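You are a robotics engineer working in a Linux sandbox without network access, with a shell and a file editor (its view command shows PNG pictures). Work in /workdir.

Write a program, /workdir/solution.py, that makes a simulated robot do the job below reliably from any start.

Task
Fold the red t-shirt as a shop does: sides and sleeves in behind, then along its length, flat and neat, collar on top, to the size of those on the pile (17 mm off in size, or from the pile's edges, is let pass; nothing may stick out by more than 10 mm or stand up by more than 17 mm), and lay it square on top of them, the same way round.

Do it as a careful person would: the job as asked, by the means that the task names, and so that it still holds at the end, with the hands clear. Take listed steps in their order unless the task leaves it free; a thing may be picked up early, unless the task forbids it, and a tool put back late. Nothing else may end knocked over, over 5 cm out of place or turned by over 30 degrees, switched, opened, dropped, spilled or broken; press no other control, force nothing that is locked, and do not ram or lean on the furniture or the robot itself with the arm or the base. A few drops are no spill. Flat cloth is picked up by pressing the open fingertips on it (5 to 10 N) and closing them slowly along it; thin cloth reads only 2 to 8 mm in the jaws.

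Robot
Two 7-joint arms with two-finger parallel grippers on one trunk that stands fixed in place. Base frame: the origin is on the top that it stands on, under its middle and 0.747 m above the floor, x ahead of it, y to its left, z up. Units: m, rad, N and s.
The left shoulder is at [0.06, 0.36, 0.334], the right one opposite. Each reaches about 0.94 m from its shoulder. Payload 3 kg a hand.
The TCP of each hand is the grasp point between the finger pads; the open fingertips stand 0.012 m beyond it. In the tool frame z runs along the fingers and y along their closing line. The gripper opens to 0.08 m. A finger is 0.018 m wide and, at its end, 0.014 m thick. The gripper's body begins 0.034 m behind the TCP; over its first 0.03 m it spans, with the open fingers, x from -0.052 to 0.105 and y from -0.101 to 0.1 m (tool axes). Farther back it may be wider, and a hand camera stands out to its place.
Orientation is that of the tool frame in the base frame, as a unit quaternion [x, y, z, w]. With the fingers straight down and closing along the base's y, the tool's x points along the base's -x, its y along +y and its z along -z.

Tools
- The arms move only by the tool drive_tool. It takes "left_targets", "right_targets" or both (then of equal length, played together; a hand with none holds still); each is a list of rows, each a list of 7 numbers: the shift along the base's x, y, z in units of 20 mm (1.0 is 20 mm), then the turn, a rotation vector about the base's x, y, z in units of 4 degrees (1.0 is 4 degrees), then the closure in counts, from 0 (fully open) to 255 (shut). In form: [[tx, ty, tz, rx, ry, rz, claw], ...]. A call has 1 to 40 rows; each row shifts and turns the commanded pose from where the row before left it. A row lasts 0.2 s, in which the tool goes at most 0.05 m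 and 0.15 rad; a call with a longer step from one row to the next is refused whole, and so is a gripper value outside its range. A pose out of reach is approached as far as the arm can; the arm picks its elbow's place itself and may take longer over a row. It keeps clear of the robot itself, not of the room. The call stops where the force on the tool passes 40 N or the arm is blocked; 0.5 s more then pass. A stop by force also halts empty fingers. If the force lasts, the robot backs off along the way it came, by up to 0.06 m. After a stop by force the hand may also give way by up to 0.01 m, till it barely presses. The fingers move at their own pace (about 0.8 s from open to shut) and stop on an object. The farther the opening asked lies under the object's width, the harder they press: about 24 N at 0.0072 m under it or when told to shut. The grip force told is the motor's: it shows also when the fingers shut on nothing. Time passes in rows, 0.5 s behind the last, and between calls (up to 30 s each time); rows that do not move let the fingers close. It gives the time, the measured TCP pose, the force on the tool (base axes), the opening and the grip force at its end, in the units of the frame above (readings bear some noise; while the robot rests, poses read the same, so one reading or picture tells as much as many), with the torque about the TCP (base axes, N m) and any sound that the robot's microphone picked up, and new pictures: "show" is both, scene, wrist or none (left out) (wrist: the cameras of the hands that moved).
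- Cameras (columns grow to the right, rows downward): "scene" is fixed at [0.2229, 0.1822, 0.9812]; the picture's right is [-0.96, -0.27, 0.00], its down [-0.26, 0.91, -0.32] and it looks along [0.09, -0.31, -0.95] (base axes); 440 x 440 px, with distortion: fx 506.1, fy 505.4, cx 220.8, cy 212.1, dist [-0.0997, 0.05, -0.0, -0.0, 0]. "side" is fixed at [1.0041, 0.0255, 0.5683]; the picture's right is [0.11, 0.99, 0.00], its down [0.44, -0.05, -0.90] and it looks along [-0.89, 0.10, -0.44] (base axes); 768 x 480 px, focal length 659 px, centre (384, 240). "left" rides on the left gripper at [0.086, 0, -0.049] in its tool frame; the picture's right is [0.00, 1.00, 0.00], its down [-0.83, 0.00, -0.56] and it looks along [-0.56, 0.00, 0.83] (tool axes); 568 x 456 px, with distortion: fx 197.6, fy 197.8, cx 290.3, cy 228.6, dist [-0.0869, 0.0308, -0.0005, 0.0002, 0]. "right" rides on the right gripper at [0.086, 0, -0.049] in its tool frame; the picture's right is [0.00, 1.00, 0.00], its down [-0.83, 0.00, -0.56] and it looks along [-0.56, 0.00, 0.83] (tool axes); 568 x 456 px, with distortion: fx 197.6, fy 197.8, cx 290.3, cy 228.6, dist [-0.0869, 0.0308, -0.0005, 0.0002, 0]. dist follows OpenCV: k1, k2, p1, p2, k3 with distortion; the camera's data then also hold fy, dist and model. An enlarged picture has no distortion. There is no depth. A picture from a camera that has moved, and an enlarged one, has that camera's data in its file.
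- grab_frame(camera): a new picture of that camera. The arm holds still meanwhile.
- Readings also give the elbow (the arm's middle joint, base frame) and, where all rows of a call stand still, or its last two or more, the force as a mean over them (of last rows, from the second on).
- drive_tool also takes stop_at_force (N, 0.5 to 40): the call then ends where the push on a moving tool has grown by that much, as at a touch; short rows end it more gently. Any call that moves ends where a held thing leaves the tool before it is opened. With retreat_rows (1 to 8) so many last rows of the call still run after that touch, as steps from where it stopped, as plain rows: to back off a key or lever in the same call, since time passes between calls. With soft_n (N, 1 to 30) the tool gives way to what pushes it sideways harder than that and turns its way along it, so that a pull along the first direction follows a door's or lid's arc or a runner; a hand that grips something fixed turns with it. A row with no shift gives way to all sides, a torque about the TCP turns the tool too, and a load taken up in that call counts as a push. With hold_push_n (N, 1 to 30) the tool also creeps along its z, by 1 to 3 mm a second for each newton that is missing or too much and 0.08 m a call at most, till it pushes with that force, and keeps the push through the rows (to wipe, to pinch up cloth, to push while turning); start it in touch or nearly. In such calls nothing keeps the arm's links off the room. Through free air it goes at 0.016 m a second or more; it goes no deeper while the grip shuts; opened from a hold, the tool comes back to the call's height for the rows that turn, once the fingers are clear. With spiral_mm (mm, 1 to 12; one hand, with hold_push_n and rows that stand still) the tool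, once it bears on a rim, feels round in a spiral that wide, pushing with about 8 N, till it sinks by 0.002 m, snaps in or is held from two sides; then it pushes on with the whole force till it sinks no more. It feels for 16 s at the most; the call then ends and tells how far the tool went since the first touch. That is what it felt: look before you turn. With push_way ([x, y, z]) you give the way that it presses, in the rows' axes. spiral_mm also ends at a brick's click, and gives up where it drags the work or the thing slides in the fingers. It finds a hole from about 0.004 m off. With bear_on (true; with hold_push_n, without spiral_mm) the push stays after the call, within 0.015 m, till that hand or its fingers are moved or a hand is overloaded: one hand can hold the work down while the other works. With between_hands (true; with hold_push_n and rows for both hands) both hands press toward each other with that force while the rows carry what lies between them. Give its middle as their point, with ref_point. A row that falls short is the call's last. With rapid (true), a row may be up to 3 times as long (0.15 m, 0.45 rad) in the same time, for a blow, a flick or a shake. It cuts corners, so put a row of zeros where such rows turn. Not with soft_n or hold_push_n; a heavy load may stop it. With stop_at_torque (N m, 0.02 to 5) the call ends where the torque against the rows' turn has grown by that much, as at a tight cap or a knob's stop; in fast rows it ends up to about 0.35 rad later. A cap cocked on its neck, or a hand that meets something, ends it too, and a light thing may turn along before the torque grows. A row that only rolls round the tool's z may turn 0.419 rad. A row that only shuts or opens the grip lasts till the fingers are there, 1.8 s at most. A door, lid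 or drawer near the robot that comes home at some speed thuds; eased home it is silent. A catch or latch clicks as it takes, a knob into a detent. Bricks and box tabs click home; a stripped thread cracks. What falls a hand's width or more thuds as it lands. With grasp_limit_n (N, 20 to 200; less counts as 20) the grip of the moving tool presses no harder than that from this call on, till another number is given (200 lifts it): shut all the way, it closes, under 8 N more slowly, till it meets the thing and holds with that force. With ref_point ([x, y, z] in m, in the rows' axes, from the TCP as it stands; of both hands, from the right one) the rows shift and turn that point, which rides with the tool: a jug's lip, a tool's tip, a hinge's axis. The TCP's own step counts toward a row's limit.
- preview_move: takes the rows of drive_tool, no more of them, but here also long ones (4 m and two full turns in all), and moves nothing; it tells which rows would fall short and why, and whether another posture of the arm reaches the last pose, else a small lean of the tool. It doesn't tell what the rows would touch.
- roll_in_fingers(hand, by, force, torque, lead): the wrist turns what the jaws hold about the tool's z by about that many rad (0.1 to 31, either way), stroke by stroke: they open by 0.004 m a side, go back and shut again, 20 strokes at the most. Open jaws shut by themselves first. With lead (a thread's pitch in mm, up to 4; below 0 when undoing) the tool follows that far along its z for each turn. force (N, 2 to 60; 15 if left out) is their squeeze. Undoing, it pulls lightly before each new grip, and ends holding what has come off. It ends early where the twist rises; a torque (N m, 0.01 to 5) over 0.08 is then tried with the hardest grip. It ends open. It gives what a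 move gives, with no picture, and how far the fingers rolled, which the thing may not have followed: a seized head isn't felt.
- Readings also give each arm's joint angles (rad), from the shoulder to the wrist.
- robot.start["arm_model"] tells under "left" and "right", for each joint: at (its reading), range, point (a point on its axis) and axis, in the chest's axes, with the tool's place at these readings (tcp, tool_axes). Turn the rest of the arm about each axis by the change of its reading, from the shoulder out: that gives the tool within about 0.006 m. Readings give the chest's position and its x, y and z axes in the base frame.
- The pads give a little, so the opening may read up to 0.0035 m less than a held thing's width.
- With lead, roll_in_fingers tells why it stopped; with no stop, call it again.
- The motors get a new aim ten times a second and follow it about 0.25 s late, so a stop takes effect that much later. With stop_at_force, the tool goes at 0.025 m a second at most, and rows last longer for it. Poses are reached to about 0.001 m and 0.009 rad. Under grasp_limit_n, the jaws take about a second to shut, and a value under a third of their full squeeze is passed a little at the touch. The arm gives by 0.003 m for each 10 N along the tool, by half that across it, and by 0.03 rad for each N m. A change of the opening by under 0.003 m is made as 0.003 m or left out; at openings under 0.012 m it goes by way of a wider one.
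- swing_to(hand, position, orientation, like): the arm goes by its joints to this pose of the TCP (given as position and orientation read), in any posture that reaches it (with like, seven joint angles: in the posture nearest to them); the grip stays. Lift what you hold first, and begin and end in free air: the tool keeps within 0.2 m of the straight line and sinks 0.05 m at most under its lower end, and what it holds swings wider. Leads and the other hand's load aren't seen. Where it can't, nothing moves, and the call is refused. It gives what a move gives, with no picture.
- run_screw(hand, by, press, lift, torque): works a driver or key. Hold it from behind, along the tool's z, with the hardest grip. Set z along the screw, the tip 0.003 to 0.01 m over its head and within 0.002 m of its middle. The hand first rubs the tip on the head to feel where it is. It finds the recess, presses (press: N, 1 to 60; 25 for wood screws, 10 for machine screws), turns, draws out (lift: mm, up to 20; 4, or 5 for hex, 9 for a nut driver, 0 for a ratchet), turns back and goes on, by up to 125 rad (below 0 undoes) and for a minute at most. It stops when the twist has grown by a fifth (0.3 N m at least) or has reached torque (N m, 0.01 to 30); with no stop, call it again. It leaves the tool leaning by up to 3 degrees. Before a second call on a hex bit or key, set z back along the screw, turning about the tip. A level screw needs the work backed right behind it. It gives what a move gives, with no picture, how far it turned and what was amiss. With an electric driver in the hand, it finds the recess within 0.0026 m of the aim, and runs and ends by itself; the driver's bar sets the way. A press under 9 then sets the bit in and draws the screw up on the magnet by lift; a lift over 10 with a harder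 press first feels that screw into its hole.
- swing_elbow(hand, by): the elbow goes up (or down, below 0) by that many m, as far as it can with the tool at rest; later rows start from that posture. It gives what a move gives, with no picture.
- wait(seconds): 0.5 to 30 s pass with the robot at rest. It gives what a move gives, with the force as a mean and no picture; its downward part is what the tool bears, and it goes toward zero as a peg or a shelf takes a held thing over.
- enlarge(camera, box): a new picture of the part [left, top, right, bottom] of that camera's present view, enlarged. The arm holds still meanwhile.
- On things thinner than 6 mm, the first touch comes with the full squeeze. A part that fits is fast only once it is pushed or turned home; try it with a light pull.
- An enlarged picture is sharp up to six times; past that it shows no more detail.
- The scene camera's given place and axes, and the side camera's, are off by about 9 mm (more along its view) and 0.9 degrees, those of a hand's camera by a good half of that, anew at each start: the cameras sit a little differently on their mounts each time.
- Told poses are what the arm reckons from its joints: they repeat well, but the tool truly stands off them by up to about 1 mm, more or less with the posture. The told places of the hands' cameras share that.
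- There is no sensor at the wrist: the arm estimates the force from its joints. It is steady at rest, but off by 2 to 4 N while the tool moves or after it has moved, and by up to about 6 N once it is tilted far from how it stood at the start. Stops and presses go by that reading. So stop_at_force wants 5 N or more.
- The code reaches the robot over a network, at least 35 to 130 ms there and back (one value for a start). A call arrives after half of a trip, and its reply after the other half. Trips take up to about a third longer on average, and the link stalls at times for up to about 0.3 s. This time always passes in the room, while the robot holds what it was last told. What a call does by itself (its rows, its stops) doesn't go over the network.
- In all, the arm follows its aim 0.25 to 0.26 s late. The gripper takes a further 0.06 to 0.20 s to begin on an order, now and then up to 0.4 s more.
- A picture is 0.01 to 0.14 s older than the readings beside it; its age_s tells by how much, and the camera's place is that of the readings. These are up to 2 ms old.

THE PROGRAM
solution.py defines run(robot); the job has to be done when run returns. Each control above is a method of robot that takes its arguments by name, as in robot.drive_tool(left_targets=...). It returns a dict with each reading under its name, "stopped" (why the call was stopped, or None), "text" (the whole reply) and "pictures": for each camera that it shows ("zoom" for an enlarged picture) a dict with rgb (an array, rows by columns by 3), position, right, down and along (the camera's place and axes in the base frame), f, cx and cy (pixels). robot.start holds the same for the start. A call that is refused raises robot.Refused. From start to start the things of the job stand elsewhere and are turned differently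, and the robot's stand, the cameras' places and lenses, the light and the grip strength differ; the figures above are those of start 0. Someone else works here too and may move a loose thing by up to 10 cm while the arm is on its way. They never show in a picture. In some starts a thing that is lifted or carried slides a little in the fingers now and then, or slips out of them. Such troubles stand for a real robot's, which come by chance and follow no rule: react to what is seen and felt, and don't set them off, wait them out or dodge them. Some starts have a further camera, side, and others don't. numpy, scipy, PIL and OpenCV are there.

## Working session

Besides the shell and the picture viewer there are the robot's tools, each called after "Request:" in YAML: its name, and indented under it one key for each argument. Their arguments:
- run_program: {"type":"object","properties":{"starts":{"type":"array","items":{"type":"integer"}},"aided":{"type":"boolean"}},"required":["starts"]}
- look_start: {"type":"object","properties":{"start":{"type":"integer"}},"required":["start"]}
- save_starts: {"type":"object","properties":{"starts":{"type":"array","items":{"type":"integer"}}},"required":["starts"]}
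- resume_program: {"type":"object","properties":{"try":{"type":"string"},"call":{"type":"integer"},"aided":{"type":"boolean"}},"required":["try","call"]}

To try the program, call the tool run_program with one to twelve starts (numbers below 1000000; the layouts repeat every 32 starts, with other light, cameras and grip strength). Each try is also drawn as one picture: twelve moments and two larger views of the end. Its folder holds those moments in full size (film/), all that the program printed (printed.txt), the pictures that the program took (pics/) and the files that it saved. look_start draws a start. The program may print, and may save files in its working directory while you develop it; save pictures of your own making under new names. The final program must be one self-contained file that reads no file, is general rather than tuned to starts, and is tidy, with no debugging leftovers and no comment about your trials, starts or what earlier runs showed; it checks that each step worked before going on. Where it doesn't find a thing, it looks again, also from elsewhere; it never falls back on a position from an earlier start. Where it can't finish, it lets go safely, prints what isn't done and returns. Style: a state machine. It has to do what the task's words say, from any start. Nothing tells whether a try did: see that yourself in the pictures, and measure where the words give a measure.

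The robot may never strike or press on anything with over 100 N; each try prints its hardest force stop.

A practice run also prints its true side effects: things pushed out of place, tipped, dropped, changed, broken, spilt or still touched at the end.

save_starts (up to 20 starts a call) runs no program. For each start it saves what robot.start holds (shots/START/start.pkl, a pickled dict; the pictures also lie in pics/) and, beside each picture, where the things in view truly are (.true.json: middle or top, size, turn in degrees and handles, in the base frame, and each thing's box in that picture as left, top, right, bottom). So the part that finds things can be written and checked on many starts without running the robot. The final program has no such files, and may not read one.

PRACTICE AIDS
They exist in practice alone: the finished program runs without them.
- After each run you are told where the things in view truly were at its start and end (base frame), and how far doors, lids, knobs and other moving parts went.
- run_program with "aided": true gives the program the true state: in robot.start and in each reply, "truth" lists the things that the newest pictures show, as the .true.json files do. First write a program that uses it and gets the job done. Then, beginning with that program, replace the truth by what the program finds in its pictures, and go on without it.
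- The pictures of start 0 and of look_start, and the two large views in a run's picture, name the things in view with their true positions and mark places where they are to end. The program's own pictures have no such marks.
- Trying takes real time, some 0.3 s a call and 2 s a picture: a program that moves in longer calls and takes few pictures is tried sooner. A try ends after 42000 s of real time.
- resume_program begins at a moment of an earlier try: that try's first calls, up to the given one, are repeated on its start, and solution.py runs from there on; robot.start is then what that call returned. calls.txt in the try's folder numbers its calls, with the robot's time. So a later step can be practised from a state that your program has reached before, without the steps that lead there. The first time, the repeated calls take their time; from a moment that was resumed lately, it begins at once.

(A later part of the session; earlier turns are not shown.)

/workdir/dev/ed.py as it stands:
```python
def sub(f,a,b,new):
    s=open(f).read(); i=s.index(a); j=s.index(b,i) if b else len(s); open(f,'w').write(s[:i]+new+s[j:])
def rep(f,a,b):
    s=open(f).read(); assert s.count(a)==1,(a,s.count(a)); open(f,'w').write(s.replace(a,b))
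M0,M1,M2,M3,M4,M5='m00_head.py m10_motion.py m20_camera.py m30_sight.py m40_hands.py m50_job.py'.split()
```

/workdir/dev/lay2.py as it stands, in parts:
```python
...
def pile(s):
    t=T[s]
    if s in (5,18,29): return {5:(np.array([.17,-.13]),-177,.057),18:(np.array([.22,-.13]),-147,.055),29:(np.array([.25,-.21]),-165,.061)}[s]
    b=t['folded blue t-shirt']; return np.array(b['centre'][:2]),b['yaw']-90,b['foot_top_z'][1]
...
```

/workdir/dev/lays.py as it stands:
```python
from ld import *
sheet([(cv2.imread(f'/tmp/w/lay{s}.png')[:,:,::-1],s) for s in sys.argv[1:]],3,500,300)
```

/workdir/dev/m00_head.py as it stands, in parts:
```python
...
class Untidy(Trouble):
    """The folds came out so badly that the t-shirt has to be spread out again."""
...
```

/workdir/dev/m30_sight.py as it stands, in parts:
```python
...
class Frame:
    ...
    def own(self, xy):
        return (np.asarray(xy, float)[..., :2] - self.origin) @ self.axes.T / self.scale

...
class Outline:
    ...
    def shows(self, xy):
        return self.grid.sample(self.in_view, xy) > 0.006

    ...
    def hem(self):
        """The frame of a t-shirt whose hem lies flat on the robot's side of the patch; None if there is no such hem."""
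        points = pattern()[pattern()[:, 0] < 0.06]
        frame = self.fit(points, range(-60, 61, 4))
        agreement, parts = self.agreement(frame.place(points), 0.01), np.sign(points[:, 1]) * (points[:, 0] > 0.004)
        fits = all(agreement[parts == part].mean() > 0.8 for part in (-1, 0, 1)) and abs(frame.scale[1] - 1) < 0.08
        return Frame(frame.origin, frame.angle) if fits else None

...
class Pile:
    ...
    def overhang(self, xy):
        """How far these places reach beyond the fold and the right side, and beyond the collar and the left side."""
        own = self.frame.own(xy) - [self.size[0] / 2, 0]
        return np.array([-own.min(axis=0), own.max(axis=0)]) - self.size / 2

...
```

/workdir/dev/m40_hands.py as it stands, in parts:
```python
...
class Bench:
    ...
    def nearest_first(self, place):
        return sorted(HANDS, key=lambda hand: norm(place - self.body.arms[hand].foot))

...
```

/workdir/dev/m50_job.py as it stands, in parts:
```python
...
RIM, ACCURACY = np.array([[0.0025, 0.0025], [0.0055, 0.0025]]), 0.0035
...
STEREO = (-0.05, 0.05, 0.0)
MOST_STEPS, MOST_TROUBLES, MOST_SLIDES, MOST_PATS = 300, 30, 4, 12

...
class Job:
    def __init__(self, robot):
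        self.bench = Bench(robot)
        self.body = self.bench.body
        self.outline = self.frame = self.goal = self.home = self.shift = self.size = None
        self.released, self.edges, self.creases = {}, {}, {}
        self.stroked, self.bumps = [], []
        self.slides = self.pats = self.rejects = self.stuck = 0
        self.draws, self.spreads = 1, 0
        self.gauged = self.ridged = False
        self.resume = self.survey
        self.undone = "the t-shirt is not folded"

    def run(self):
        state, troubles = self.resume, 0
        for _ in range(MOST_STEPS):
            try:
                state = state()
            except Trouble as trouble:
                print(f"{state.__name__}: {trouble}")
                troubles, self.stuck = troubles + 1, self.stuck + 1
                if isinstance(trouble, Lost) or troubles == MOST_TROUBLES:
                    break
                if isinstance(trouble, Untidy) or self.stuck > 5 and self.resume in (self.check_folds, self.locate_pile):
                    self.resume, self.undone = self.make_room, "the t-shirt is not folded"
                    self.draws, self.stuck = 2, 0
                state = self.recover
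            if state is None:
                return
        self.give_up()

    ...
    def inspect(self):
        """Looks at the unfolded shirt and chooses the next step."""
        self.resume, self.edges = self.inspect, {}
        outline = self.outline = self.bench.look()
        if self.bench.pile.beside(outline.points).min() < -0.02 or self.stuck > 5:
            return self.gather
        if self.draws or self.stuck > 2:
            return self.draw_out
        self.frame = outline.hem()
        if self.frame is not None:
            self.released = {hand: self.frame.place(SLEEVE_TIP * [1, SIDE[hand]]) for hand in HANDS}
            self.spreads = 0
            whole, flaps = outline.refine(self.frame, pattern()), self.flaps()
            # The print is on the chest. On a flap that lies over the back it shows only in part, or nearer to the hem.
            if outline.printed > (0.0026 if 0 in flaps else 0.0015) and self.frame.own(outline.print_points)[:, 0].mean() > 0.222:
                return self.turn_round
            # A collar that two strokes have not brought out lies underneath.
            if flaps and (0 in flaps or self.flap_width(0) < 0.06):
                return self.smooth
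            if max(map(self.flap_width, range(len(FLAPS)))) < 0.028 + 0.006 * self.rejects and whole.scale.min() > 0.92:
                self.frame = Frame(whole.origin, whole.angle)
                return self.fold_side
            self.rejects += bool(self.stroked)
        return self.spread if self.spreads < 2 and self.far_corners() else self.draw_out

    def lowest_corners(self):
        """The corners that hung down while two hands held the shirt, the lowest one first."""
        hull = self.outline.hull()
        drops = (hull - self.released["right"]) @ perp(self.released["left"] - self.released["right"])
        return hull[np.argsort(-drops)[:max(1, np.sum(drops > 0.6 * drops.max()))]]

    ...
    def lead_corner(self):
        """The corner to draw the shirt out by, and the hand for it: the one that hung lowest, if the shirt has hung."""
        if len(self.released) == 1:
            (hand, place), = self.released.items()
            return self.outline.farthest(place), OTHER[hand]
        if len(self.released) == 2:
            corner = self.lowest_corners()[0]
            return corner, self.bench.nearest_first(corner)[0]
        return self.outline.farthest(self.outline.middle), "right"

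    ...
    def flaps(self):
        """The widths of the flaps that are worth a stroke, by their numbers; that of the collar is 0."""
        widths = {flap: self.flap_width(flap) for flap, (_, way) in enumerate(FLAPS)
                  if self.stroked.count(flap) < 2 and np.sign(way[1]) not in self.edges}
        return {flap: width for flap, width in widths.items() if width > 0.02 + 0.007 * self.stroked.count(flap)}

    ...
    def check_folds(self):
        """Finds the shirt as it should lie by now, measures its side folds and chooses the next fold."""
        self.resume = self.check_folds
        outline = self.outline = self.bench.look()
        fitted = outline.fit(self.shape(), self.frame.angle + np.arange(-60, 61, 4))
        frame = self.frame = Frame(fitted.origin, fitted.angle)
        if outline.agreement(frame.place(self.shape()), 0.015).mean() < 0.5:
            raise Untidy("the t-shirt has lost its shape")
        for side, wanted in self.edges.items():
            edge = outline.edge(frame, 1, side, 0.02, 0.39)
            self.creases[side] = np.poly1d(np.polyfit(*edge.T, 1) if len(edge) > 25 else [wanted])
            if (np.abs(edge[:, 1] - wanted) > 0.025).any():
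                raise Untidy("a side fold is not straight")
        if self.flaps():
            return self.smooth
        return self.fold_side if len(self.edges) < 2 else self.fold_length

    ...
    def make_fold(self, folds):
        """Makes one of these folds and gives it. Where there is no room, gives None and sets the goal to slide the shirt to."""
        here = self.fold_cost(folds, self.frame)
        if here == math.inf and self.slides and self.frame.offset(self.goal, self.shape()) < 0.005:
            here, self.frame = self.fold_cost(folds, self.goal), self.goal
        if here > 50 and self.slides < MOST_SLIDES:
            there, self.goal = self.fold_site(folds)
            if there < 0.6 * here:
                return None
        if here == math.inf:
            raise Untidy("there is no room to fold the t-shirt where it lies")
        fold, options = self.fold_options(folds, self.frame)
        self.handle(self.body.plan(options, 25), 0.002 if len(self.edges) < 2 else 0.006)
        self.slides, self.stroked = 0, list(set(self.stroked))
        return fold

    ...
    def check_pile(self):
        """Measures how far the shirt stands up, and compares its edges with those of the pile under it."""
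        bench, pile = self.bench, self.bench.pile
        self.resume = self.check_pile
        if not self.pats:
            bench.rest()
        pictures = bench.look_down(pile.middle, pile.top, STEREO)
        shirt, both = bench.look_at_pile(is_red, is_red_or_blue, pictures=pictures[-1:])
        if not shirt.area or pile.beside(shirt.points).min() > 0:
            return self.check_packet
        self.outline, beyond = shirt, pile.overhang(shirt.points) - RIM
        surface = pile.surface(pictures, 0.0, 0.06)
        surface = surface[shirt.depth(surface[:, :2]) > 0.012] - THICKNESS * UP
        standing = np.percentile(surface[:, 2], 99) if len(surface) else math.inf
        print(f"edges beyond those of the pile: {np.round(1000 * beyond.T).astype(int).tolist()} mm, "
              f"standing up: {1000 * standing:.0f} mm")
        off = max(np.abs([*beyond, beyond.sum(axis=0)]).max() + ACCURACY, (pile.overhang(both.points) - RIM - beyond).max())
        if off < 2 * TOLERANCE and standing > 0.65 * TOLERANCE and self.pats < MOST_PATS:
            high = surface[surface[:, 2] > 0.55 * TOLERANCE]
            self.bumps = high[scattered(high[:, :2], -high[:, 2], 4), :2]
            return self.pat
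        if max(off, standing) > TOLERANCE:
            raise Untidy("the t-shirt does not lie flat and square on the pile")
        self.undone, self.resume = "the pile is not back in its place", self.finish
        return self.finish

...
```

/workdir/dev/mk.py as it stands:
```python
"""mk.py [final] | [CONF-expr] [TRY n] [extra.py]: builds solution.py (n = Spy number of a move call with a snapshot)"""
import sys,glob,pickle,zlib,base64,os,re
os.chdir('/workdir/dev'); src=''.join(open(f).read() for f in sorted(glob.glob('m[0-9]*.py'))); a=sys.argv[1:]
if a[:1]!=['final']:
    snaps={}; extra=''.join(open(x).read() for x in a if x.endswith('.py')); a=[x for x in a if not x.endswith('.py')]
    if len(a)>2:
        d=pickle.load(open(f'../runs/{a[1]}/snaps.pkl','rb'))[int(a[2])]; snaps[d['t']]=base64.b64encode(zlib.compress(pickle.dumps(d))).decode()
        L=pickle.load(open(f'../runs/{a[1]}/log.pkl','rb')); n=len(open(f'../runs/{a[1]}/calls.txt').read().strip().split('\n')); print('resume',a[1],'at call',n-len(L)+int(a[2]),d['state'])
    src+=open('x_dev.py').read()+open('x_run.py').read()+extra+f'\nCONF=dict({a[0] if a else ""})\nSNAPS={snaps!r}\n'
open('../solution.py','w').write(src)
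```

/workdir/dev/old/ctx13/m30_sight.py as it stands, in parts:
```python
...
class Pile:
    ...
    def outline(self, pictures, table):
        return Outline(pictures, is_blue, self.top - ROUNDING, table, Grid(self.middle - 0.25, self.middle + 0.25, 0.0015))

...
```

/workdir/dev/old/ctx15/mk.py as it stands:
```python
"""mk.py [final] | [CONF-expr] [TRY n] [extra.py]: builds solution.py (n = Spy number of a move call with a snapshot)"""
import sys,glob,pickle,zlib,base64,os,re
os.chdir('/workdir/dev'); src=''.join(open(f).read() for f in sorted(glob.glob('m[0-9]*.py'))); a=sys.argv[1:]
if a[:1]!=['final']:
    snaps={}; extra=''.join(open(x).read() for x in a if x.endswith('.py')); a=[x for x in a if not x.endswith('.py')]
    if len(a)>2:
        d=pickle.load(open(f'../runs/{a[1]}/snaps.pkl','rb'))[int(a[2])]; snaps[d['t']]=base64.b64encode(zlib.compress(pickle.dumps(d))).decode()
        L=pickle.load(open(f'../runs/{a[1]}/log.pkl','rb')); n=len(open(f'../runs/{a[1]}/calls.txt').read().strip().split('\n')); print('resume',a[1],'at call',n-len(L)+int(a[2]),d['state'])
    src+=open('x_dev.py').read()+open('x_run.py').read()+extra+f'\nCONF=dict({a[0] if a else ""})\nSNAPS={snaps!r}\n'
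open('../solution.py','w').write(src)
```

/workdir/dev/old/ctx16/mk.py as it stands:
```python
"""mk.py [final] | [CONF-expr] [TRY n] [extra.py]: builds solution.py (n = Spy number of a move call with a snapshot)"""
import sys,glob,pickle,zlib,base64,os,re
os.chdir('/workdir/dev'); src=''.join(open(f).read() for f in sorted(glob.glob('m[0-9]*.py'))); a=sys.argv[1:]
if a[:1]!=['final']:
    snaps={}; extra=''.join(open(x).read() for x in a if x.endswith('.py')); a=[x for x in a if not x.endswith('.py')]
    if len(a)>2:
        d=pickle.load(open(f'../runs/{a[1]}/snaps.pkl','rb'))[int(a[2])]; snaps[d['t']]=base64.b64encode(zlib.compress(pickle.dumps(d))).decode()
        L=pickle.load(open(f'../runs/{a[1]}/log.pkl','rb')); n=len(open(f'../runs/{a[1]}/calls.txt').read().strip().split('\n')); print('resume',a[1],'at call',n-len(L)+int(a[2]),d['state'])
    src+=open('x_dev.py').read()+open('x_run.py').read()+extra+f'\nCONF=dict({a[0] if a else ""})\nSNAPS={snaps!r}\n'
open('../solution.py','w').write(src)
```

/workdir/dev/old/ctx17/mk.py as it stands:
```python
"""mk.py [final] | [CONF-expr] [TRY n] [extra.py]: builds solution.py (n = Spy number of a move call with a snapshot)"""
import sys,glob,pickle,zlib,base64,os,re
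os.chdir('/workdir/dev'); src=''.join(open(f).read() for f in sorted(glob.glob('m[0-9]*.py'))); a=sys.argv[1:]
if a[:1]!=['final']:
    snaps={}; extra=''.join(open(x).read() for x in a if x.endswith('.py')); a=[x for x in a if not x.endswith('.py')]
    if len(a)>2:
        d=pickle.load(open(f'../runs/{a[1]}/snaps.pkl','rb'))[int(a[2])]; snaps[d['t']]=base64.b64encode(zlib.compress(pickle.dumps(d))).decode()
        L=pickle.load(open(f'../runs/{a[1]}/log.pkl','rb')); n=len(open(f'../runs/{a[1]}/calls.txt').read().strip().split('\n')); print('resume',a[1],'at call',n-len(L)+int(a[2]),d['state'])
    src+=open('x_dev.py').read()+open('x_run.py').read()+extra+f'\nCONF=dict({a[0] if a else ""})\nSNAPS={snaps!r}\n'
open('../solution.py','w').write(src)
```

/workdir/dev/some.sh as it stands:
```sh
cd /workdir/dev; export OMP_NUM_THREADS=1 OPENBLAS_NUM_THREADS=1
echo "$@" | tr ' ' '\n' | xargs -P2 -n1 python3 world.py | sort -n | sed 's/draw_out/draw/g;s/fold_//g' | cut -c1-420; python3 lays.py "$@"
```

View /workdir/v/a.png

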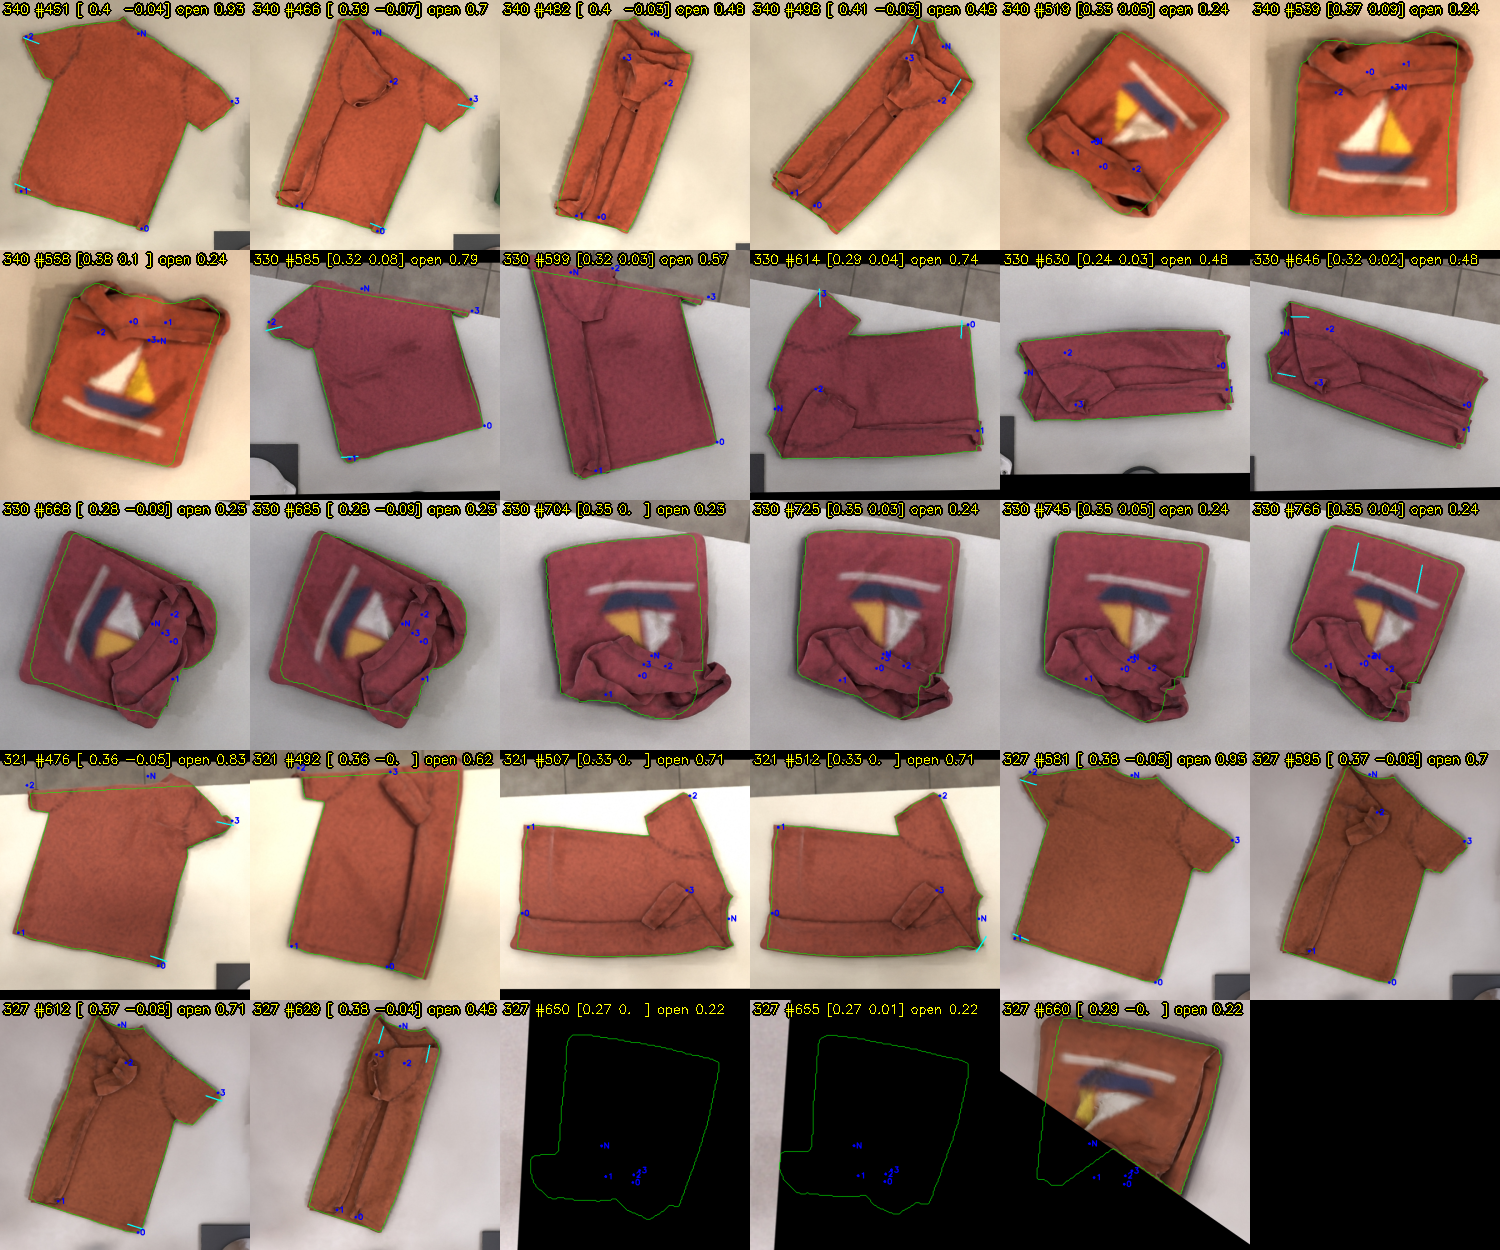

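```bash
cd /workdir/dev; for d in ../runs/078_*; do echo -n "$(basename $d | cut -c10-):$(grep -c '^#' $d/notes.txt)/$(grep '^END' $d/notes.txt | awk '{print $3"/"$5}') "; done; echo; cat > /tmp/w/e1.py <<'E'
from ed import *
rep(M5,"MOST_STEPS, MOST_TROUBLES, MOST_SLIDES, MOST_PATS = 300, 30, 4, 12","MOST_STEPS, MOST_TROUBLES, MOST_SLIDES, MOST_PATS = 260, 30, 4, 12\n# The steps that have to be left for a shirt to be taken off the pile and folded anew.\nSTEPS_TO_REDO = 80")
sub(M5,"        for _ in range(MOST_STEPS):","                    self.resume, self.undone = self.make_room",'''        for steps_left in range(MOST_STEPS, 0, -1):
            try:
                state = state()
            except Trouble as trouble:
                print(f"{state.__name__}: {trouble}")
                troubles, self.stuck = troubles + 1, self.stuck + 1
                if isinstance(trouble, Lost) or troubles == MOST_TROUBLES:
                    break
                if isinstance(trouble, Untidy) and self.resume == self.check_pile and steps_left < STEPS_TO_REDO:
                    break
                if isinstance(trouble, Untidy) or self.stuck > 5 and self.resume in (self.check_folds, self.locate_pile):
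''')
rep(M5,"        self.slides = self.pats = self.rejects = self.stuck = 0\n","        self.slides = self.pats = self.rejects = self.relapses = self.stuck = 0\n")
rep(M5,'''            corner = self.lowest_corners()[0]
            return corner, self.bench.nearest_first(corner)[0]
''','''            # Now and then the farther hand takes it, so that the same tangle doesn't come round again.
            corner, self.relapses = self.lowest_corners()[0], self.relapses + 1
            return corner, self.bench.nearest_first(corner)[self.relapses % 3 == 0]
''')
sub(M5,"            # The print is on the chest.","                return self.turn_round",'''            if self.front_up():
''')
rep(M5,"    def lowest_corners(self):",'''    def front_up(self):
        """Whether the print on the chest shows. On a flap that lies over the back it shows only in part, or nearer to the hem."""
        return (self.outline.printed > (0.0026 if 0 in self.flaps() else 0.0015)
                and self.frame.own(self.outline.print_points)[:, 0].mean() > 0.222)

    def lowest_corners(self):''')
rep(M5,'''            raise Untidy("the t-shirt has lost its shape")
''','''            raise Untidy("the t-shirt has lost its shape")
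        if not self.edges and self.front_up():
            return self.turn_round
''')
rep(M5,"0.028 + 0.006 * self.rejects","0.03 + 0.007 * self.rejects")
rep(M5,'''        if here > 50 and self.slides < MOST_SLIDES:
            there, self.goal = self.pickup_site''','''        if here > 50 * (1 + self.slides) and self.slides < MOST_SLIDES:
            there, self.goal = self.pickup_site''')
rep(M5,'''        self.outline, beyond = shirt, pile.overhang(shirt.points) - RIM
''','''        self.undone = "the t-shirt does not lie flat and square on the pile"
        self.outline, beyond = shirt, pile.overhang(shirt.points) - RIM
''')
rep(M5,'''            raise Untidy("the t-shirt does not lie flat and square on the pile")''','''            raise Untidy(self.undone)''')
E
python3 - < /tmp/w/e1.py; (time sh some.sh 17 23 24 31 7 14 20 1) 2>&1 | cut -c1-330
```

```text
321:132/1509.5/8083 323:53/624.2/4736 327:108/1396.7/8523 330:113/1393.9/8524 332:128/1594.1/9261 336:45/537.3/4114 337:123/1452.1/8683 340:128/ 342:41/466.9/3752 346:60/749.1/5343 349:99/1094.8/6417 350:36/411.1/3444 
1 draw 1 spread 4 smooth 7 27 slide (-10) 0 0 smooth 22 side 6 6 side x 5 slide (-84) 1 1 side 5 5 length x 14 slide (-18) 0 0 length 18 18 78/7s 12 slide (82) 5 5 12 fetch_pile [0.14, -0.08] 0 12 carry 12 pat return_pile 1
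7 draw gather 0 draw 1 spread 9 smooth 3 8 slide (-25) 1 1 smooth 8 side 3 3 side 15 15 length 20 20 55 x 48/4s x x x 54/4s x 37/4s slide (-145) 17 17 32/4s fetch_pile [0.1, 0.34] 0 32/4s carry 32/4s pat return_pile 0
14 0 room[0.35, 0.62] draw 1 spread 7 smooth 10 10 slide (45) 1 1 smooth 11 side 11 11 side x 7 slide (36) 1 1 side 6 6 length x x 21 slide (0) 0 0 length 15 15 x 78 10 slide (-99) 12 12 10 fetch_pile [0.02, -0.22] 0 10 carry 10 pat return_pile 1
17 0 room[0.37, 0.67] draw 13 spread 20 smooth 14 9 slide (50) 1 1 smooth 14 side 15 15 side x 7 slide (42) 1 1 side 7 7 length x 54 20 slide (-12) 0 0 length 16 16 x 15 slide (-95) 9 9 15 fetch_pile [-0.02, -0.28] 1 15 carry 15 pat return_pile 0
20 draw gather 0 draw 1 spread 17 smooth 4 19 slide (-25) 1 1 smooth 25 side 4 4 side 9 9 length 26 26 x x 33/4s slide (-137) 17 17 37/4s fetch_pile [0.16, 0.28] 1 43/4s carry 43/4s pat return_pile 2
23 draw 1 spread 4 smooth 9 20 slide (15) 0 0 smooth 30 side 10 10 side x 5 slide (84) 1 1 side 5 5 length x 22 slide (12) 0 0 length 20 20 x 9 slide (-85) 6 6 9 fetch_pile [0.02, -0.14] 0 8 carry 8 pat return_pile 0
24 draw 1 spread 7 smooth 6 62 3 33/2s slide (-10) 0 0 smooth 33 side 3 3 side x 5 slide (-78) 1 1 side 5 5 length 28/3s 28/3s x 15 slide (51) 3 3 17 carry 17 pat
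31 draw 1 spread 12 smooth 18 6 slide (-30) 1 1 smooth 32 side 17 17 side x 6 slide (-72) 1 1 side 5 5 length x 15 slide (0) 0 0 length 15 15 67/7s 55/2s 9 slide (91) 6 6 10 carry 10 pat

real	3m58.389s
user	7m12.595s
sys	0m12.465s
```

```bash
cd /workdir/dev; sed -n 1,60p x_dev.py | cut -c1-220; python3 mk.py "go=go,wall=9000,free=FREE_STATES,most=dict(recover=16)" c12.py
```

```text
# ---- development helpers (not part of the final program) ----
import time, pickle
class Spy:
    """logs every call"""
    def __init__(s, robot):
        s._r=robot; s.start=robot.start; s.Refused=robot.Refused; s.n=0; s.moved=0; s.t0=time.time(); s.T=None; s.log=[]
        s._see(robot.start)
    def _see(s,r):
        for t in r.get('truth') or []:
            if t['name']=='red t-shirt': s.T=t
    def __getattr__(s,name):
        f=getattr(s._r,name)
        def g(**kw):
            try: r=f(**kw)
            except s.Refused as e: note('TEXT refused',s.n,name,str(e)[:200]); raise
            s.n+=1; s._see(r)
            if name in('drive_tool','swing_to'): s.moved=s.n
            e={k:v for k,v in r.items() if k not in('pictures',)}; e['call']=name; e['n']=s.n; e['kw']=kw; e['wall']=time.time()-s.t0
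            s.log.append(e); pickle.dump(s.log,open('log.pkl','wb'))
            for c,p in (r.get('pictures') or {}).items():
                d={k:v for k,v in p.items() if k!='rgb'}; d['jpg']=cv2.imencode('.jpg',p['rgb'][:,:,::-1],[cv2.IMWRITE_JPEG_QUALITY,97,cv2.IMWRITE_JPEG_SAMPLING_FACTOR,cv2.IMWRITE_JPEG_SAMPLING_FACTOR_444])[1]; d['kw']={
                pickle.dump(d,open(f'p{s.n:03d}_{c}.pkl','wb'))
            if r.get('stopped') and 'as much as was asked' not in r['stopped']: note('STOP',s.n,r['stopped'])
            for x in r['text'].split('\n'):
                if 'leant' in x or 'out of reach' in x or 'sound' in x: note('TEXT',s.n,x)
            return r
        return g
_notes=[]
def note(*a):
    _notes.append(' '.join(str(np.round(x,3).tolist()) if isinstance(x,(np.ndarray,float)) else str(x) for x in a)); open('notes.txt','w').write('\n'.join(_notes)+'\n')
def rep(b,tag):
    r=b.robot; l=b.last; T=r.T
    note(f'#{r.n}',tag,'t',l['t'],'w',round(time.time()-r.t0),*[f"| {h[0]} {np.round(l[h+'_position'],3).tolist()} F{l[h+'_ft_force']} o{l[h+'_opening']}" for h in HANDS])
    if T: note('     ',T['own_corners'],T['neck'],T['lies_open'],T['top_z'])
    return T
```

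Request:
run_program:
  starts: [369,375,376,383,359,363,366,367,370,372,379,380]
  aided: false

```text
start 369: the program ran to its end; ended at 650 s after 483 calls; force stops 2, the hardest at 54 N; side effects: none; picture: runs/079_start369/film.png
truly, at the start (base frame, m): red t-shirt middle [0.199, 0.056, 0.019], its own corners (two of the hem, then the upper outer ends) [[0.252, 0.039, 0.0], [0.192, 0.055, -0.002], [0.217, 0.124, -0.002], [0.152, -0.058, -0.002]], the middle of its top edge [0.141, 0.062, -0.001], 22% lying open; folded blue t-shirt middle [0.408, 0.484, 0.049], turned 30.0 degrees; folded yellow t-shirt middle [0.404, 0.489, 0.028], turned 32.0 degrees; folded green t-shirt middle [0.403, 0.481, 0.007], turned 29.0 degrees
truly, at the end (base frame, m): red t-shirt middle [0.406, 0.484, 0.071], its own corners (two of the hem, then the upper outer ends) [[0.349, 0.553, 0.068], [0.385, 0.57, 0.07], [0.334, 0.489, 0.075], [0.376, 0.458, 0.068]], the middle of its top edge [0.362, 0.586, 0.057], 26% lying open; folded blue t-shirt middle [0.407, 0.48, 0.049], turned 26.0 degrees; folded yellow t-shirt middle [0.405, 0.485, 0.028], turned 28.0 degrees; folded green t-shirt middle [0.409, 0.479, 0.007], turned 28.0 degrees
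slide: the t-shirt is no longer where it was seen
edges beyond those of the pile: [[-22, 5], [-3, -5]] mm, standing up: 20 mm
edges beyond those of the pile: [[-16, 8], [-3, -6]] mm, standing up: 17 mm
edges beyond those of the pile: [[-11, 6], [-3, -6]] mm, standing up: 19 mm
edges beyond those of the pile: [[-11, 8], [-2, -6]] mm, standing up: 11 mm
edges beyond those of the pile: [[2, 0], [-1, -2]] mm, standing up: 12 mm
edges beyond those of the pile: [[2, -2], [-1, -2]] mm, standing up: 13 mm
edges beyond those of the pile: [[1, -2], [0, -2]] mm, standing up: 7 mm
Done: the red t-shirt lies folded on the pile.

start 375: the program ran to its end; ended at 551 s after 405 calls; force stops 1, the hardest at 61 N; side effects: none; picture: runs/079_start375/film.png
truly, at the start (base frame, m): red t-shirt middle [0.286, 0.034, 0.022], its own corners (two of the hem, then the upper outer ends) [[0.335, 0.061, 0.003], [0.282, 0.028, 0.002], [0.249, 0.094, 0.001], [0.337, -0.078, 0.001]], the middle of its top edge [0.242, -0.004, 0.002], 22% lying open; folded blue t-shirt middle [0.35, 0.544, 0.052], turned 91.0 degrees; folded yellow t-shirt middle [0.338, 0.542, 0.031], turned 92.0 degrees; folded green t-shirt middle [0.344, 0.539, 0.01], turned 89.0 degrees
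truly, at the end (base frame, m): red t-shirt middle [0.359, 0.537, 0.074], its own corners (two of the hem, then the upper outer ends) [[0.284, 0.538, 0.072], [0.274, 0.561, 0.066], [0.321, 0.482, 0.08], [0.355, 0.472, 0.071]], the middle of its top edge [0.254, 0.529, 0.065], 25% lying open; folded blue t-shirt middle [0.355, 0.536, 0.052], turned 91.0 degrees; folded yellow t-shirt middle [0.341, 0.533, 0.031], turned 92.0 degrees; folded green t-shirt middle [0.348, 0.53, 0.01], turned 90.0 degrees
edges beyond those of the pile: [[-13, -4], [-8, -5]] mm, standing up: 19 mm
edges beyond those of the pile: [[-6, -3], [-8, -5]] mm, standing up: 14 mm
edges beyond those of the pile: [[-5, -3], [-8, -6]] mm, standing up: 12 mm
edges beyond those of the pile: [[-5, -3], [-8, -5]] mm, standing up: 11 mm
edges beyond those of the pile: [[-1, -5], [-3, -6]] mm, standing up: 11 mm
Done: the red t-shirt lies folded on the pile.

start 376: the program ran to its end; ended at 1442 s after 957 calls; force stops 0; side effects: none; picture: runs/079_start376/film.png
truly, at the start (base frame, m): red t-shirt middle [0.301, 0.054, 0.014], its own corners (two of the hem, then the upper outer ends) [[0.356, 0.063, -0.004], [0.296, 0.05, -0.006], [0.287, 0.123, -0.006], [0.312, -0.068, -0.006]], the middle of its top edge [0.248, 0.033, -0.005], 22% lying open; folded blue t-shirt middle [0.287, 0.447, 0.045], turned 60.0 degrees; folded yellow t-shirt middle [0.281, 0.45, 0.023], turned 61.0 degrees; folded green t-shirt middle [0.284, 0.442, 0.003], turned 58.0 degrees
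truly, at the end (base frame, m): red t-shirt middle [0.448, 0.048, 0.007], its own corners (two of the hem, then the upper outer ends) [[0.345, 0.014, -0.006], [0.523, -0.174, 0.002], [0.441, -0.12, -0.004], [0.452, 0.304, 0.016]], the middle of its top edge [0.436, 0.097, -0.006], 38% lying open; folded blue t-shirt middle [0.288, 0.447, 0.045], turned 60.0 degrees; folded yellow t-shirt middle [0.281, 0.45, 0.023], turned 61.0 degrees; folded green t-shirt middle [0.284, 0.442, 0.003], turned 58.0 degrees
fold_length: a pinch took no cloth
edges beyond those of the pile: [[-6, 1], [19, 14]] mm, standing up: 19 mm
check_pile: the t-shirt does not lie flat and square on the pile
edges beyond those of the pile: [[-10, -1], [7, 18]] mm, standing up: 20 mm
edges beyond those of the pile: [[-3, -1], [5, 18]] mm, standing up: 15 mm
edges beyond those of the pile: [[-3, 0], [5, 18]] mm, standing up: 12 mm
edges beyond those of the pile: [[-1, 0], [4, 18]] mm, standing up: 12 mm
check_pile: the t-shirt does not lie flat and square on the pile
spread: a pinch took no cloth
spread: a pinch took no cloth

start 383: the program ran to its end; ended at 1482 s after 977 calls; force stops 6, the hardest at 67 N; side effects: none; picture: runs/079_start383/film.png
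truly, at the start (base frame, m): red t-shirt middle [0.301, 0.019, 0.016], its own corners (two of the hem, then the upper outer ends) [[0.357, 0.013, -0.003], [0.295, 0.016, -0.004], [0.305, 0.089, -0.005], [0.28, -0.103, -0.004]], the middle of its top edge [0.244, 0.012, -0.004], 22% lying open; folded blue t-shirt middle [0.38, 0.415, 0.046], turned 80.0 degrees; folded green t-shirt middle [0.376, 0.414, 0.004], turned 79.0 degrees
truly, at the end (base frame, m): red t-shirt middle [0.381, 0.023, -0.007], its own corners (two of the hem, then the upper outer ends) [[0.147, 0.052, 0.007], [0.347, 0.287, -0.001], [0.52, 0.1, -0.101], [0.275, -0.192, -0.003]], the middle of its top edge [0.47, -0.119, -0.004], 75% lying open; folded blue t-shirt middle [0.381, 0.415, 0.046], turned 80.0 degrees; folded green t-shirt middle [0.376, 0.414, 0.004], turned 79.0 degrees; folded yellow t-shirt middle [0.368, 0.418, 0.025], turned 81.0 degrees
slide: the t-shirt is no longer where it was seen
edges beyond those of the pile: [[-9, -16], [-1, -9]] mm, standing up: 21 mm
edges beyond those of the pile: [[-1, -14], [-1, -9]] mm, standing up: 13 mm
edges beyond those of the pile: [[-1, -14], [-2, -8]] mm, standing up: 11 mm
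check_pile: the t-shirt does not lie flat and square on the pile
edges beyond those of the pile: [[-6, -4], [13, -7]] mm, standing up: 20 mm
edges beyond those of the pile: [[4, -5], [13, -7]] mm, standing up: 15 mm
edges beyond those of the pile: [[4, -6], [13, -7]] mm, standing up: 13 mm
edges beyond those of the pile: [[4, -8], [14, -7]] mm, standing up: 13 mm
edges beyond those of the pile: [[5, -8], [14, -7]] mm, standing up: 12 mm
check_pile: the t-shirt does not lie flat and square on the pile
smooth: a move was stopped: stopped in row 1 (left hand): the force on the tool passed its limit at 62 N (the readings are from after the stop); the commanded pose is now the measured one

start 359: the program ran to its end; ended at 625 s after 433 calls; force stops 2, the hardest at 48 N; side effects: none; picture: runs/079_start359/film.png
truly, at the start (base frame, m): red t-shirt middle [0.155, -0.117, 0.017], its own corners (two of the hem, then the upper outer ends) [[0.114, -0.155, -0.002], [0.157, -0.11, -0.003], [0.206, -0.165, -0.004], [0.076, -0.022, -0.003]], the middle of its top edge [0.187, -0.069, -0.003], 22% lying open; folded blue t-shirt middle [0.374, -0.514, 0.047], turned -105.0 degrees; folded yellow t-shirt middle [0.382, -0.517, 0.026], turned -103.0 degrees; folded green t-shirt middle [0.376, -0.509, 0.005], turned -106.0 degrees
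truly, at the end (base frame, m): red t-shirt middle [0.361, -0.513, 0.07], its own corners (two of the hem, then the upper outer ends) [[0.45, -0.501, 0.066], [0.438, -0.523, 0.067], [0.385, -0.498, 0.062], [0.379, -0.57, 0.074]], the middle of its top edge [0.456, -0.535, 0.059], 26% lying open; folded blue t-shirt middle [0.375, -0.513, 0.047], turned -105.0 degrees; folded yellow t-shirt middle [0.382, -0.516, 0.026], turned -103.0 degrees; folded green t-shirt middle [0.377, -0.507, 0.005], turned -106.0 degrees
edges beyond those of the pile: [[-5, -13], [4, 1]] mm, standing up: 20 mm
edges beyond those of the pile: [[2, -11], [3, 2]] mm, standing up: 12 mm
edges beyond those of the pile: [[3, -7], [3, 2]] mm, standing up: 11 mm
edges beyond those of the pile: [[-1, -3], [2, 2]] mm, standing up: 12 mm
edges beyond those of the pile: [[0, -3], [2, 2]] mm, standing up: 10 mm
Done: the red t-shirt lies folded on the pile.

start 363: the program ran to its end; ended at 651 s after 442 calls; force stops 2, the hardest at 58 N; side effects: none; picture: runs/079_start363/film.png
truly, at the start (base frame, m): red t-shirt middle [0.235, 0.182, 0.018], its own corners (two of the hem, then the upper outer ends) [[0.289, 0.194, 0.0], [0.23, 0.177, -0.002], [0.215, 0.249, -0.002], [0.254, 0.06, -0.002]], the middle of its top edge [0.183, 0.157, -0.002], 22% lying open; folded blue t-shirt middle [0.192, 0.569, 0.049], turned 102.0 degrees; folded yellow t-shirt middle [0.182, 0.572, 0.027], turned 104.0 degrees; folded green t-shirt middle [0.189, 0.566, 0.007], turned 101.0 degrees
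truly, at the end (base frame, m): red t-shirt middle [0.204, 0.559, 0.07], its own corners (two of the hem, then the upper outer ends) [[0.131, 0.522, 0.068], [0.119, 0.556, 0.07], [0.207, 0.495, 0.074], [0.16, 0.576, 0.068]], the middle of its top edge [0.098, 0.548, 0.061], 26% lying open; folded blue t-shirt middle [0.192, 0.553, 0.049], turned 102.0 degrees; folded yellow t-shirt middle [0.18, 0.556, 0.027], turned 103.0 degrees; folded green t-shirt middle [0.186, 0.55, 0.007], turned 100.0 degrees
edges beyond those of the pile: [[-15, 0], [10, 3]] mm, standing up: 30 mm
edges beyond those of the pile: [[-6, 0], [5, 3]] mm, standing up: 17 mm
edges beyond those of the pile: [[-4, 1], [6, 6]] mm, standing up: 12 mm
edges beyond those of the pile: [[-4, 1], [5, 7]] mm, standing up: 10 mm
edges beyond those of the pile: [[-1, -5], [4, 2]] mm, standing up: 12 mm
edges beyond those of the pile: [[0, -5], [5, 2]] mm, standing up: 10 mm
Done: the red t-shirt lies folded on the pile.

start 366: the program ran to its end; ended at 661 s after 438 calls; force stops 2, the hardest at 44 N; side effects: none; picture: runs/079_start366/film.png
truly, at the start (base frame, m): red t-shirt middle [0.213, 0.057, 0.015], its own corners (two of the hem, then the upper outer ends) [[0.266, 0.075, -0.004], [0.209, 0.052, -0.005], [0.188, 0.123, -0.006], [0.244, -0.062, -0.005]], the middle of its top edge [0.164, 0.028, -0.005], 22% lying open; folded blue t-shirt middle [0.323, 0.487, 0.045], turned 39.0 degrees; folded yellow t-shirt middle [0.319, 0.496, 0.024], turned 40.0 degrees; folded green t-shirt middle [0.318, 0.486, 0.003], turned 37.0 degrees
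truly, at the end (base frame, m): red t-shirt middle [0.325, 0.482, 0.068], its own corners (two of the hem, then the upper outer ends) [[0.279, 0.532, 0.061], [0.305, 0.541, 0.061], [0.26, 0.471, 0.073], [0.334, 0.567, 0.058]], the middle of its top edge [0.241, 0.568, 0.051], 26% lying open; folded blue t-shirt middle [0.325, 0.484, 0.045], turned 39.0 degrees; folded yellow t-shirt middle [0.321, 0.494, 0.024], turned 40.0 degrees; folded green t-shirt middle [0.32, 0.484, 0.003], turned 37.0 degrees
fold_length: not enough reach for the right arm near [0.19 0.05 0.02]
fetch_pile: a move was stopped: stopped in row 2 (left hand): the force on the tool passed its limit at 44 N (the readings are from after the stop); the commanded pose is now the measured one
edges beyond those of the pile: [[-14, 10], [-9, -1]] mm, standing up: 24 mm
edges beyond those of the pile: [[-6, 10], [-9, -1]] mm, standing up: 12 mm
edges beyond those of the pile: [[-5, 10], [-8, -1]] mm, standing up: 11 mm
edges beyond those of the pile: [[4, 1], [-5, -4]] mm, standing up: 11 mm
Done: the red t-shirt lies folded on the pile.

start 367: the program ran to its end; ended at 731 s after 503 calls; force stops 5, the hardest at 63 N; side effects: none; picture: runs/079_start367/film.png
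truly, at the start (base frame, m): red t-shirt middle [0.171, 0.152, 0.015], its own corners (two of the hem, then the upper outer ends) [[0.225, 0.164, -0.004], [0.166, 0.148, -0.006], [0.152, 0.22, -0.006], [0.19, 0.031, -0.006]], the middle of its top edge [0.119, 0.128, -0.005], 22% lying open; folded blue t-shirt middle [0.189, 0.534, 0.045], turned 63.0 degrees; folded green t-shirt middle [0.186, 0.536, 0.003], turned 61.0 degrees
truly, at the end (base frame, m): red t-shirt middle [0.197, 0.525, 0.067], its own corners (two of the hem, then the upper outer ends) [[0.127, 0.535, 0.064], [0.14, 0.572, 0.063], [0.134, 0.499, 0.07], [0.208, 0.587, 0.063]], the middle of its top edge [0.091, 0.57, 0.057], 27% lying open; folded blue t-shirt middle [0.187, 0.53, 0.045], turned 62.0 degrees; folded yellow t-shirt middle [0.176, 0.542, 0.024], turned 63.0 degrees; folded green t-shirt middle [0.178, 0.533, 0.003], turned 60.0 degrees
check_folds: the t-shirt has lost its shape
edges beyond those of the pile: [[-8, 4], [1, 1]] mm, standing up: 22 mm
edges beyond those of the pile: [[2, 4], [-1, 1]] mm, standing up: 10 mm
edges beyond those of the pile: [[6, 3], [2, 0]] mm, standing up: 7 mm
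Done: the red t-shirt lies folded on the pile.

start 370: the program ran to its end; ended at 1545 s after 965 calls; force stops 4, the hardest at 97 N; side effects: tee pile was pushed out of place; picture: runs/079_start370/film.png
truly, at the start (base frame, m): red t-shirt middle [0.136, 0.124, 0.015], its own corners (two of the hem, then the upper outer ends) [[0.095, 0.086, -0.004], [0.138, 0.131, -0.005], [0.186, 0.075, -0.006], [0.058, 0.22, -0.006]], the middle of its top edge [0.169, 0.172, -0.005], 22% lying open; folded blue t-shirt middle [0.232, -0.124, 0.045], turned -48.0 degrees
truly, at the end (base frame, m): red t-shirt middle [0.392, 0.052, 0.0], its own corners (two of the hem, then the upper outer ends) [[0.274, -0.139, 0.003], [0.251, -0.111, 0.012], [0.511, 0.096, 0.015], [0.425, 0.139, 0.008]], the middle of its top edge [0.516, 0.204, -0.004], 50% lying open; folded blue t-shirt middle [0.537, -0.348, 0.045], turned -48.0 degrees
make_room: a move was stopped: stopped in row 3 (right hand): the force on the tool passed its limit at 97 N (the readings are from after the stop); the commanded pose is now the measured one
edges beyond those of the pile: [[-9, -10], [10, -22]] mm, standing up: 26 mm
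edges beyond those of the pile: [[-4, -9], [9, -21]] mm, standing up: 20 mm
edges beyond those of the pile: [[-2, -8], [10, -21]] mm, standing up: 18 mm
edges beyond those of the pile: [[-2, -8], [10, -21]] mm, standing up: 15 mm
check_pile: the t-shirt does not lie flat and square on the pile
spread: a pinch took no cloth
spread: a pinch took no cloth
spread: a pinch took no cloth

start 372: the program ran to its end; ended at 510 s after 356 calls; force stops 1, the hardest at 40 N; side effects: tee pile was pushed out of place; red tee is still touched; picture: runs/079_start372/film.png
truly, at the start (base frame, m): red t-shirt middle [0.202, -0.128, 0.021], its own corners (two of the hem, then the upper outer ends) [[0.169, -0.172, 0.003], [0.203, -0.12, 0.001], [0.261, -0.166, 0.001], [0.108, -0.048, 0.001]], the middle of its top edge [0.225, -0.075, 0.001], 22% lying open; folded blue t-shirt middle [0.301, -0.461, 0.052], turned -108.0 degrees; folded yellow t-shirt middle [0.308, -0.464, 0.03], turned -107.0 degrees; folded green t-shirt middle [0.303, -0.455, 0.01], turned -109.0 degrees
truly, at the end (base frame, m): red t-shirt middle [0.461, -0.183, 0.076], its own corners (two of the hem, then the upper outer ends) [[0.542, -0.177, 0.074], [0.534, -0.236, 0.07], [0.516, -0.16, 0.086], [0.486, -0.132, 0.071]], the middle of its top edge [0.565, -0.224, 0.063], 26% lying open; folded blue t-shirt middle [0.459, -0.186, 0.052], turned -108.0 degrees; folded yellow t-shirt middle [0.466, -0.19, 0.03], turned -107.0 degrees; folded green t-shirt middle [0.461, -0.182, 0.01], turned -109.0 degrees
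carry: a move was stopped: a hand fell short
check_pile: a move was stopped: a hand fell short
check_pile: a move was stopped: a hand fell short
check_pile: a move was stopped: a hand fell short
check_pile: a move was stopped: a hand fell short
check_pile: a move was stopped: a hand fell short
check_pile: a move was stopped: a hand fell short
check_pile: a move was stopped: a hand fell short
check_pile: a move was stopped: a hand fell short
check_pile: a move was stopped: a hand fell short
check_pile: a move was stopped: a hand fell short
check_pile: a move was stopped: a hand fell short
check_pile: a move was stopped: a hand fell short
check_pile: a move was stopped: a hand fell short
check_pile: a move was stopped: a hand fell short
check_pile: a move was stopped: a hand fell short
check_pile: a move was stopped: a hand fell short

start 379: the program ran to its end; ended at 589 s after 446 calls; force stops 0; side effects: none; picture: runs/079_start379/film.png
truly, at the start (base frame, m): red t-shirt middle [0.2, -0.117, 0.012], its own corners (two of the hem, then the upper outer ends) [[0.248, -0.087, -0.007], [0.197, -0.123, -0.008], [0.16, -0.059, -0.009], [0.258, -0.226, -0.008]], the middle of its top edge [0.159, -0.157, -0.008], 22% lying open
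truly, at the end (base frame, m): red t-shirt middle [0.314, 0.281, 0.065], its own corners (two of the hem, then the upper outer ends) [[0.262, 0.248, 0.059], [0.256, 0.271, 0.061], [0.286, 0.229, 0.067], [0.257, 0.318, 0.073]], the middle of its top edge [0.204, 0.247, 0.056], 27% lying open; folded blue t-shirt middle [0.3, 0.282, 0.042], turned 101.0 degrees; folded yellow t-shirt middle [0.287, 0.277, 0.021], turned 102.0 degrees; folded green t-shirt middle [0.294, 0.275, 0.0], turned 99.0 degrees
edges beyond those of the pile: [[-9, 2], [12, -5]] mm, standing up: 26 mm
edges beyond those of the pile: [[-1, 2], [9, -6]] mm, standing up: 18 mm
edges beyond those of the pile: [[1, 3], [9, -7]] mm, standing up: 15 mm
edges beyond those of the pile: [[2, 3], [10, -7]] mm, standing up: 13 mm
edges beyond those of the pile: [[4, 1], [2, 2]] mm, standing up: 13 mm
edges beyond those of the pile: [[4, 1], [1, 2]] mm, standing up: 12 mm
edges beyond those of the pile: [[4, 2], [0, 2]] mm, standing up: 13 mm
Done: the red t-shirt lies folded on the pile.

start 380: the program ran to its end; ended at 490 s after 369 calls; force stops 0; side effects: none; picture: runs/079_start380/film.png
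truly, at the start (base frame, m): red t-shirt middle [0.217, -0.037, 0.016], its own corners (two of the hem, then the upper outer ends) [[0.273, -0.033, -0.003], [0.211, -0.041, -0.005], [0.208, 0.032, -0.005], [0.217, -0.16, -0.005]], the middle of its top edge [0.162, -0.054, -0.004], 22% lying open; folded blue t-shirt middle [0.388, 0.369, 0.046], turned 53.0 degrees; folded yellow t-shirt middle [0.382, 0.373, 0.025], turned 54.0 degrees; folded green t-shirt middle [0.384, 0.365, 0.004], turned 51.0 degrees
truly, at the end (base frame, m): red t-shirt middle [0.4, 0.361, 0.069], its own corners (two of the hem, then the upper outer ends) [[0.328, 0.395, 0.07], [0.34, 0.409, 0.066], [0.379, 0.372, 0.062], [0.421, 0.438, 0.071]], the middle of its top edge [0.322, 0.419, 0.058], 25% lying open; folded blue t-shirt middle [0.389, 0.37, 0.046], turned 53.0 degrees; folded yellow t-shirt middle [0.383, 0.374, 0.025], turned 54.0 degrees; folded green t-shirt middle [0.385, 0.365, 0.004], turned 51.0 degrees
smooth: not enough gap for the other arm near [0.28 0.23 0.01]
edges beyond those of the pile: [[-6, -13], [-4, -2]] mm, standing up: 21 mm
edges beyond those of the pile: [[1, -10], [-8, -2]] mm, standing up: 11 mm
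edges beyond those of the pile: [[-2, -5], [-5, -4]] mm, standing up: 11 mm
Done: the red t-shirt lies folded on the pile.
```

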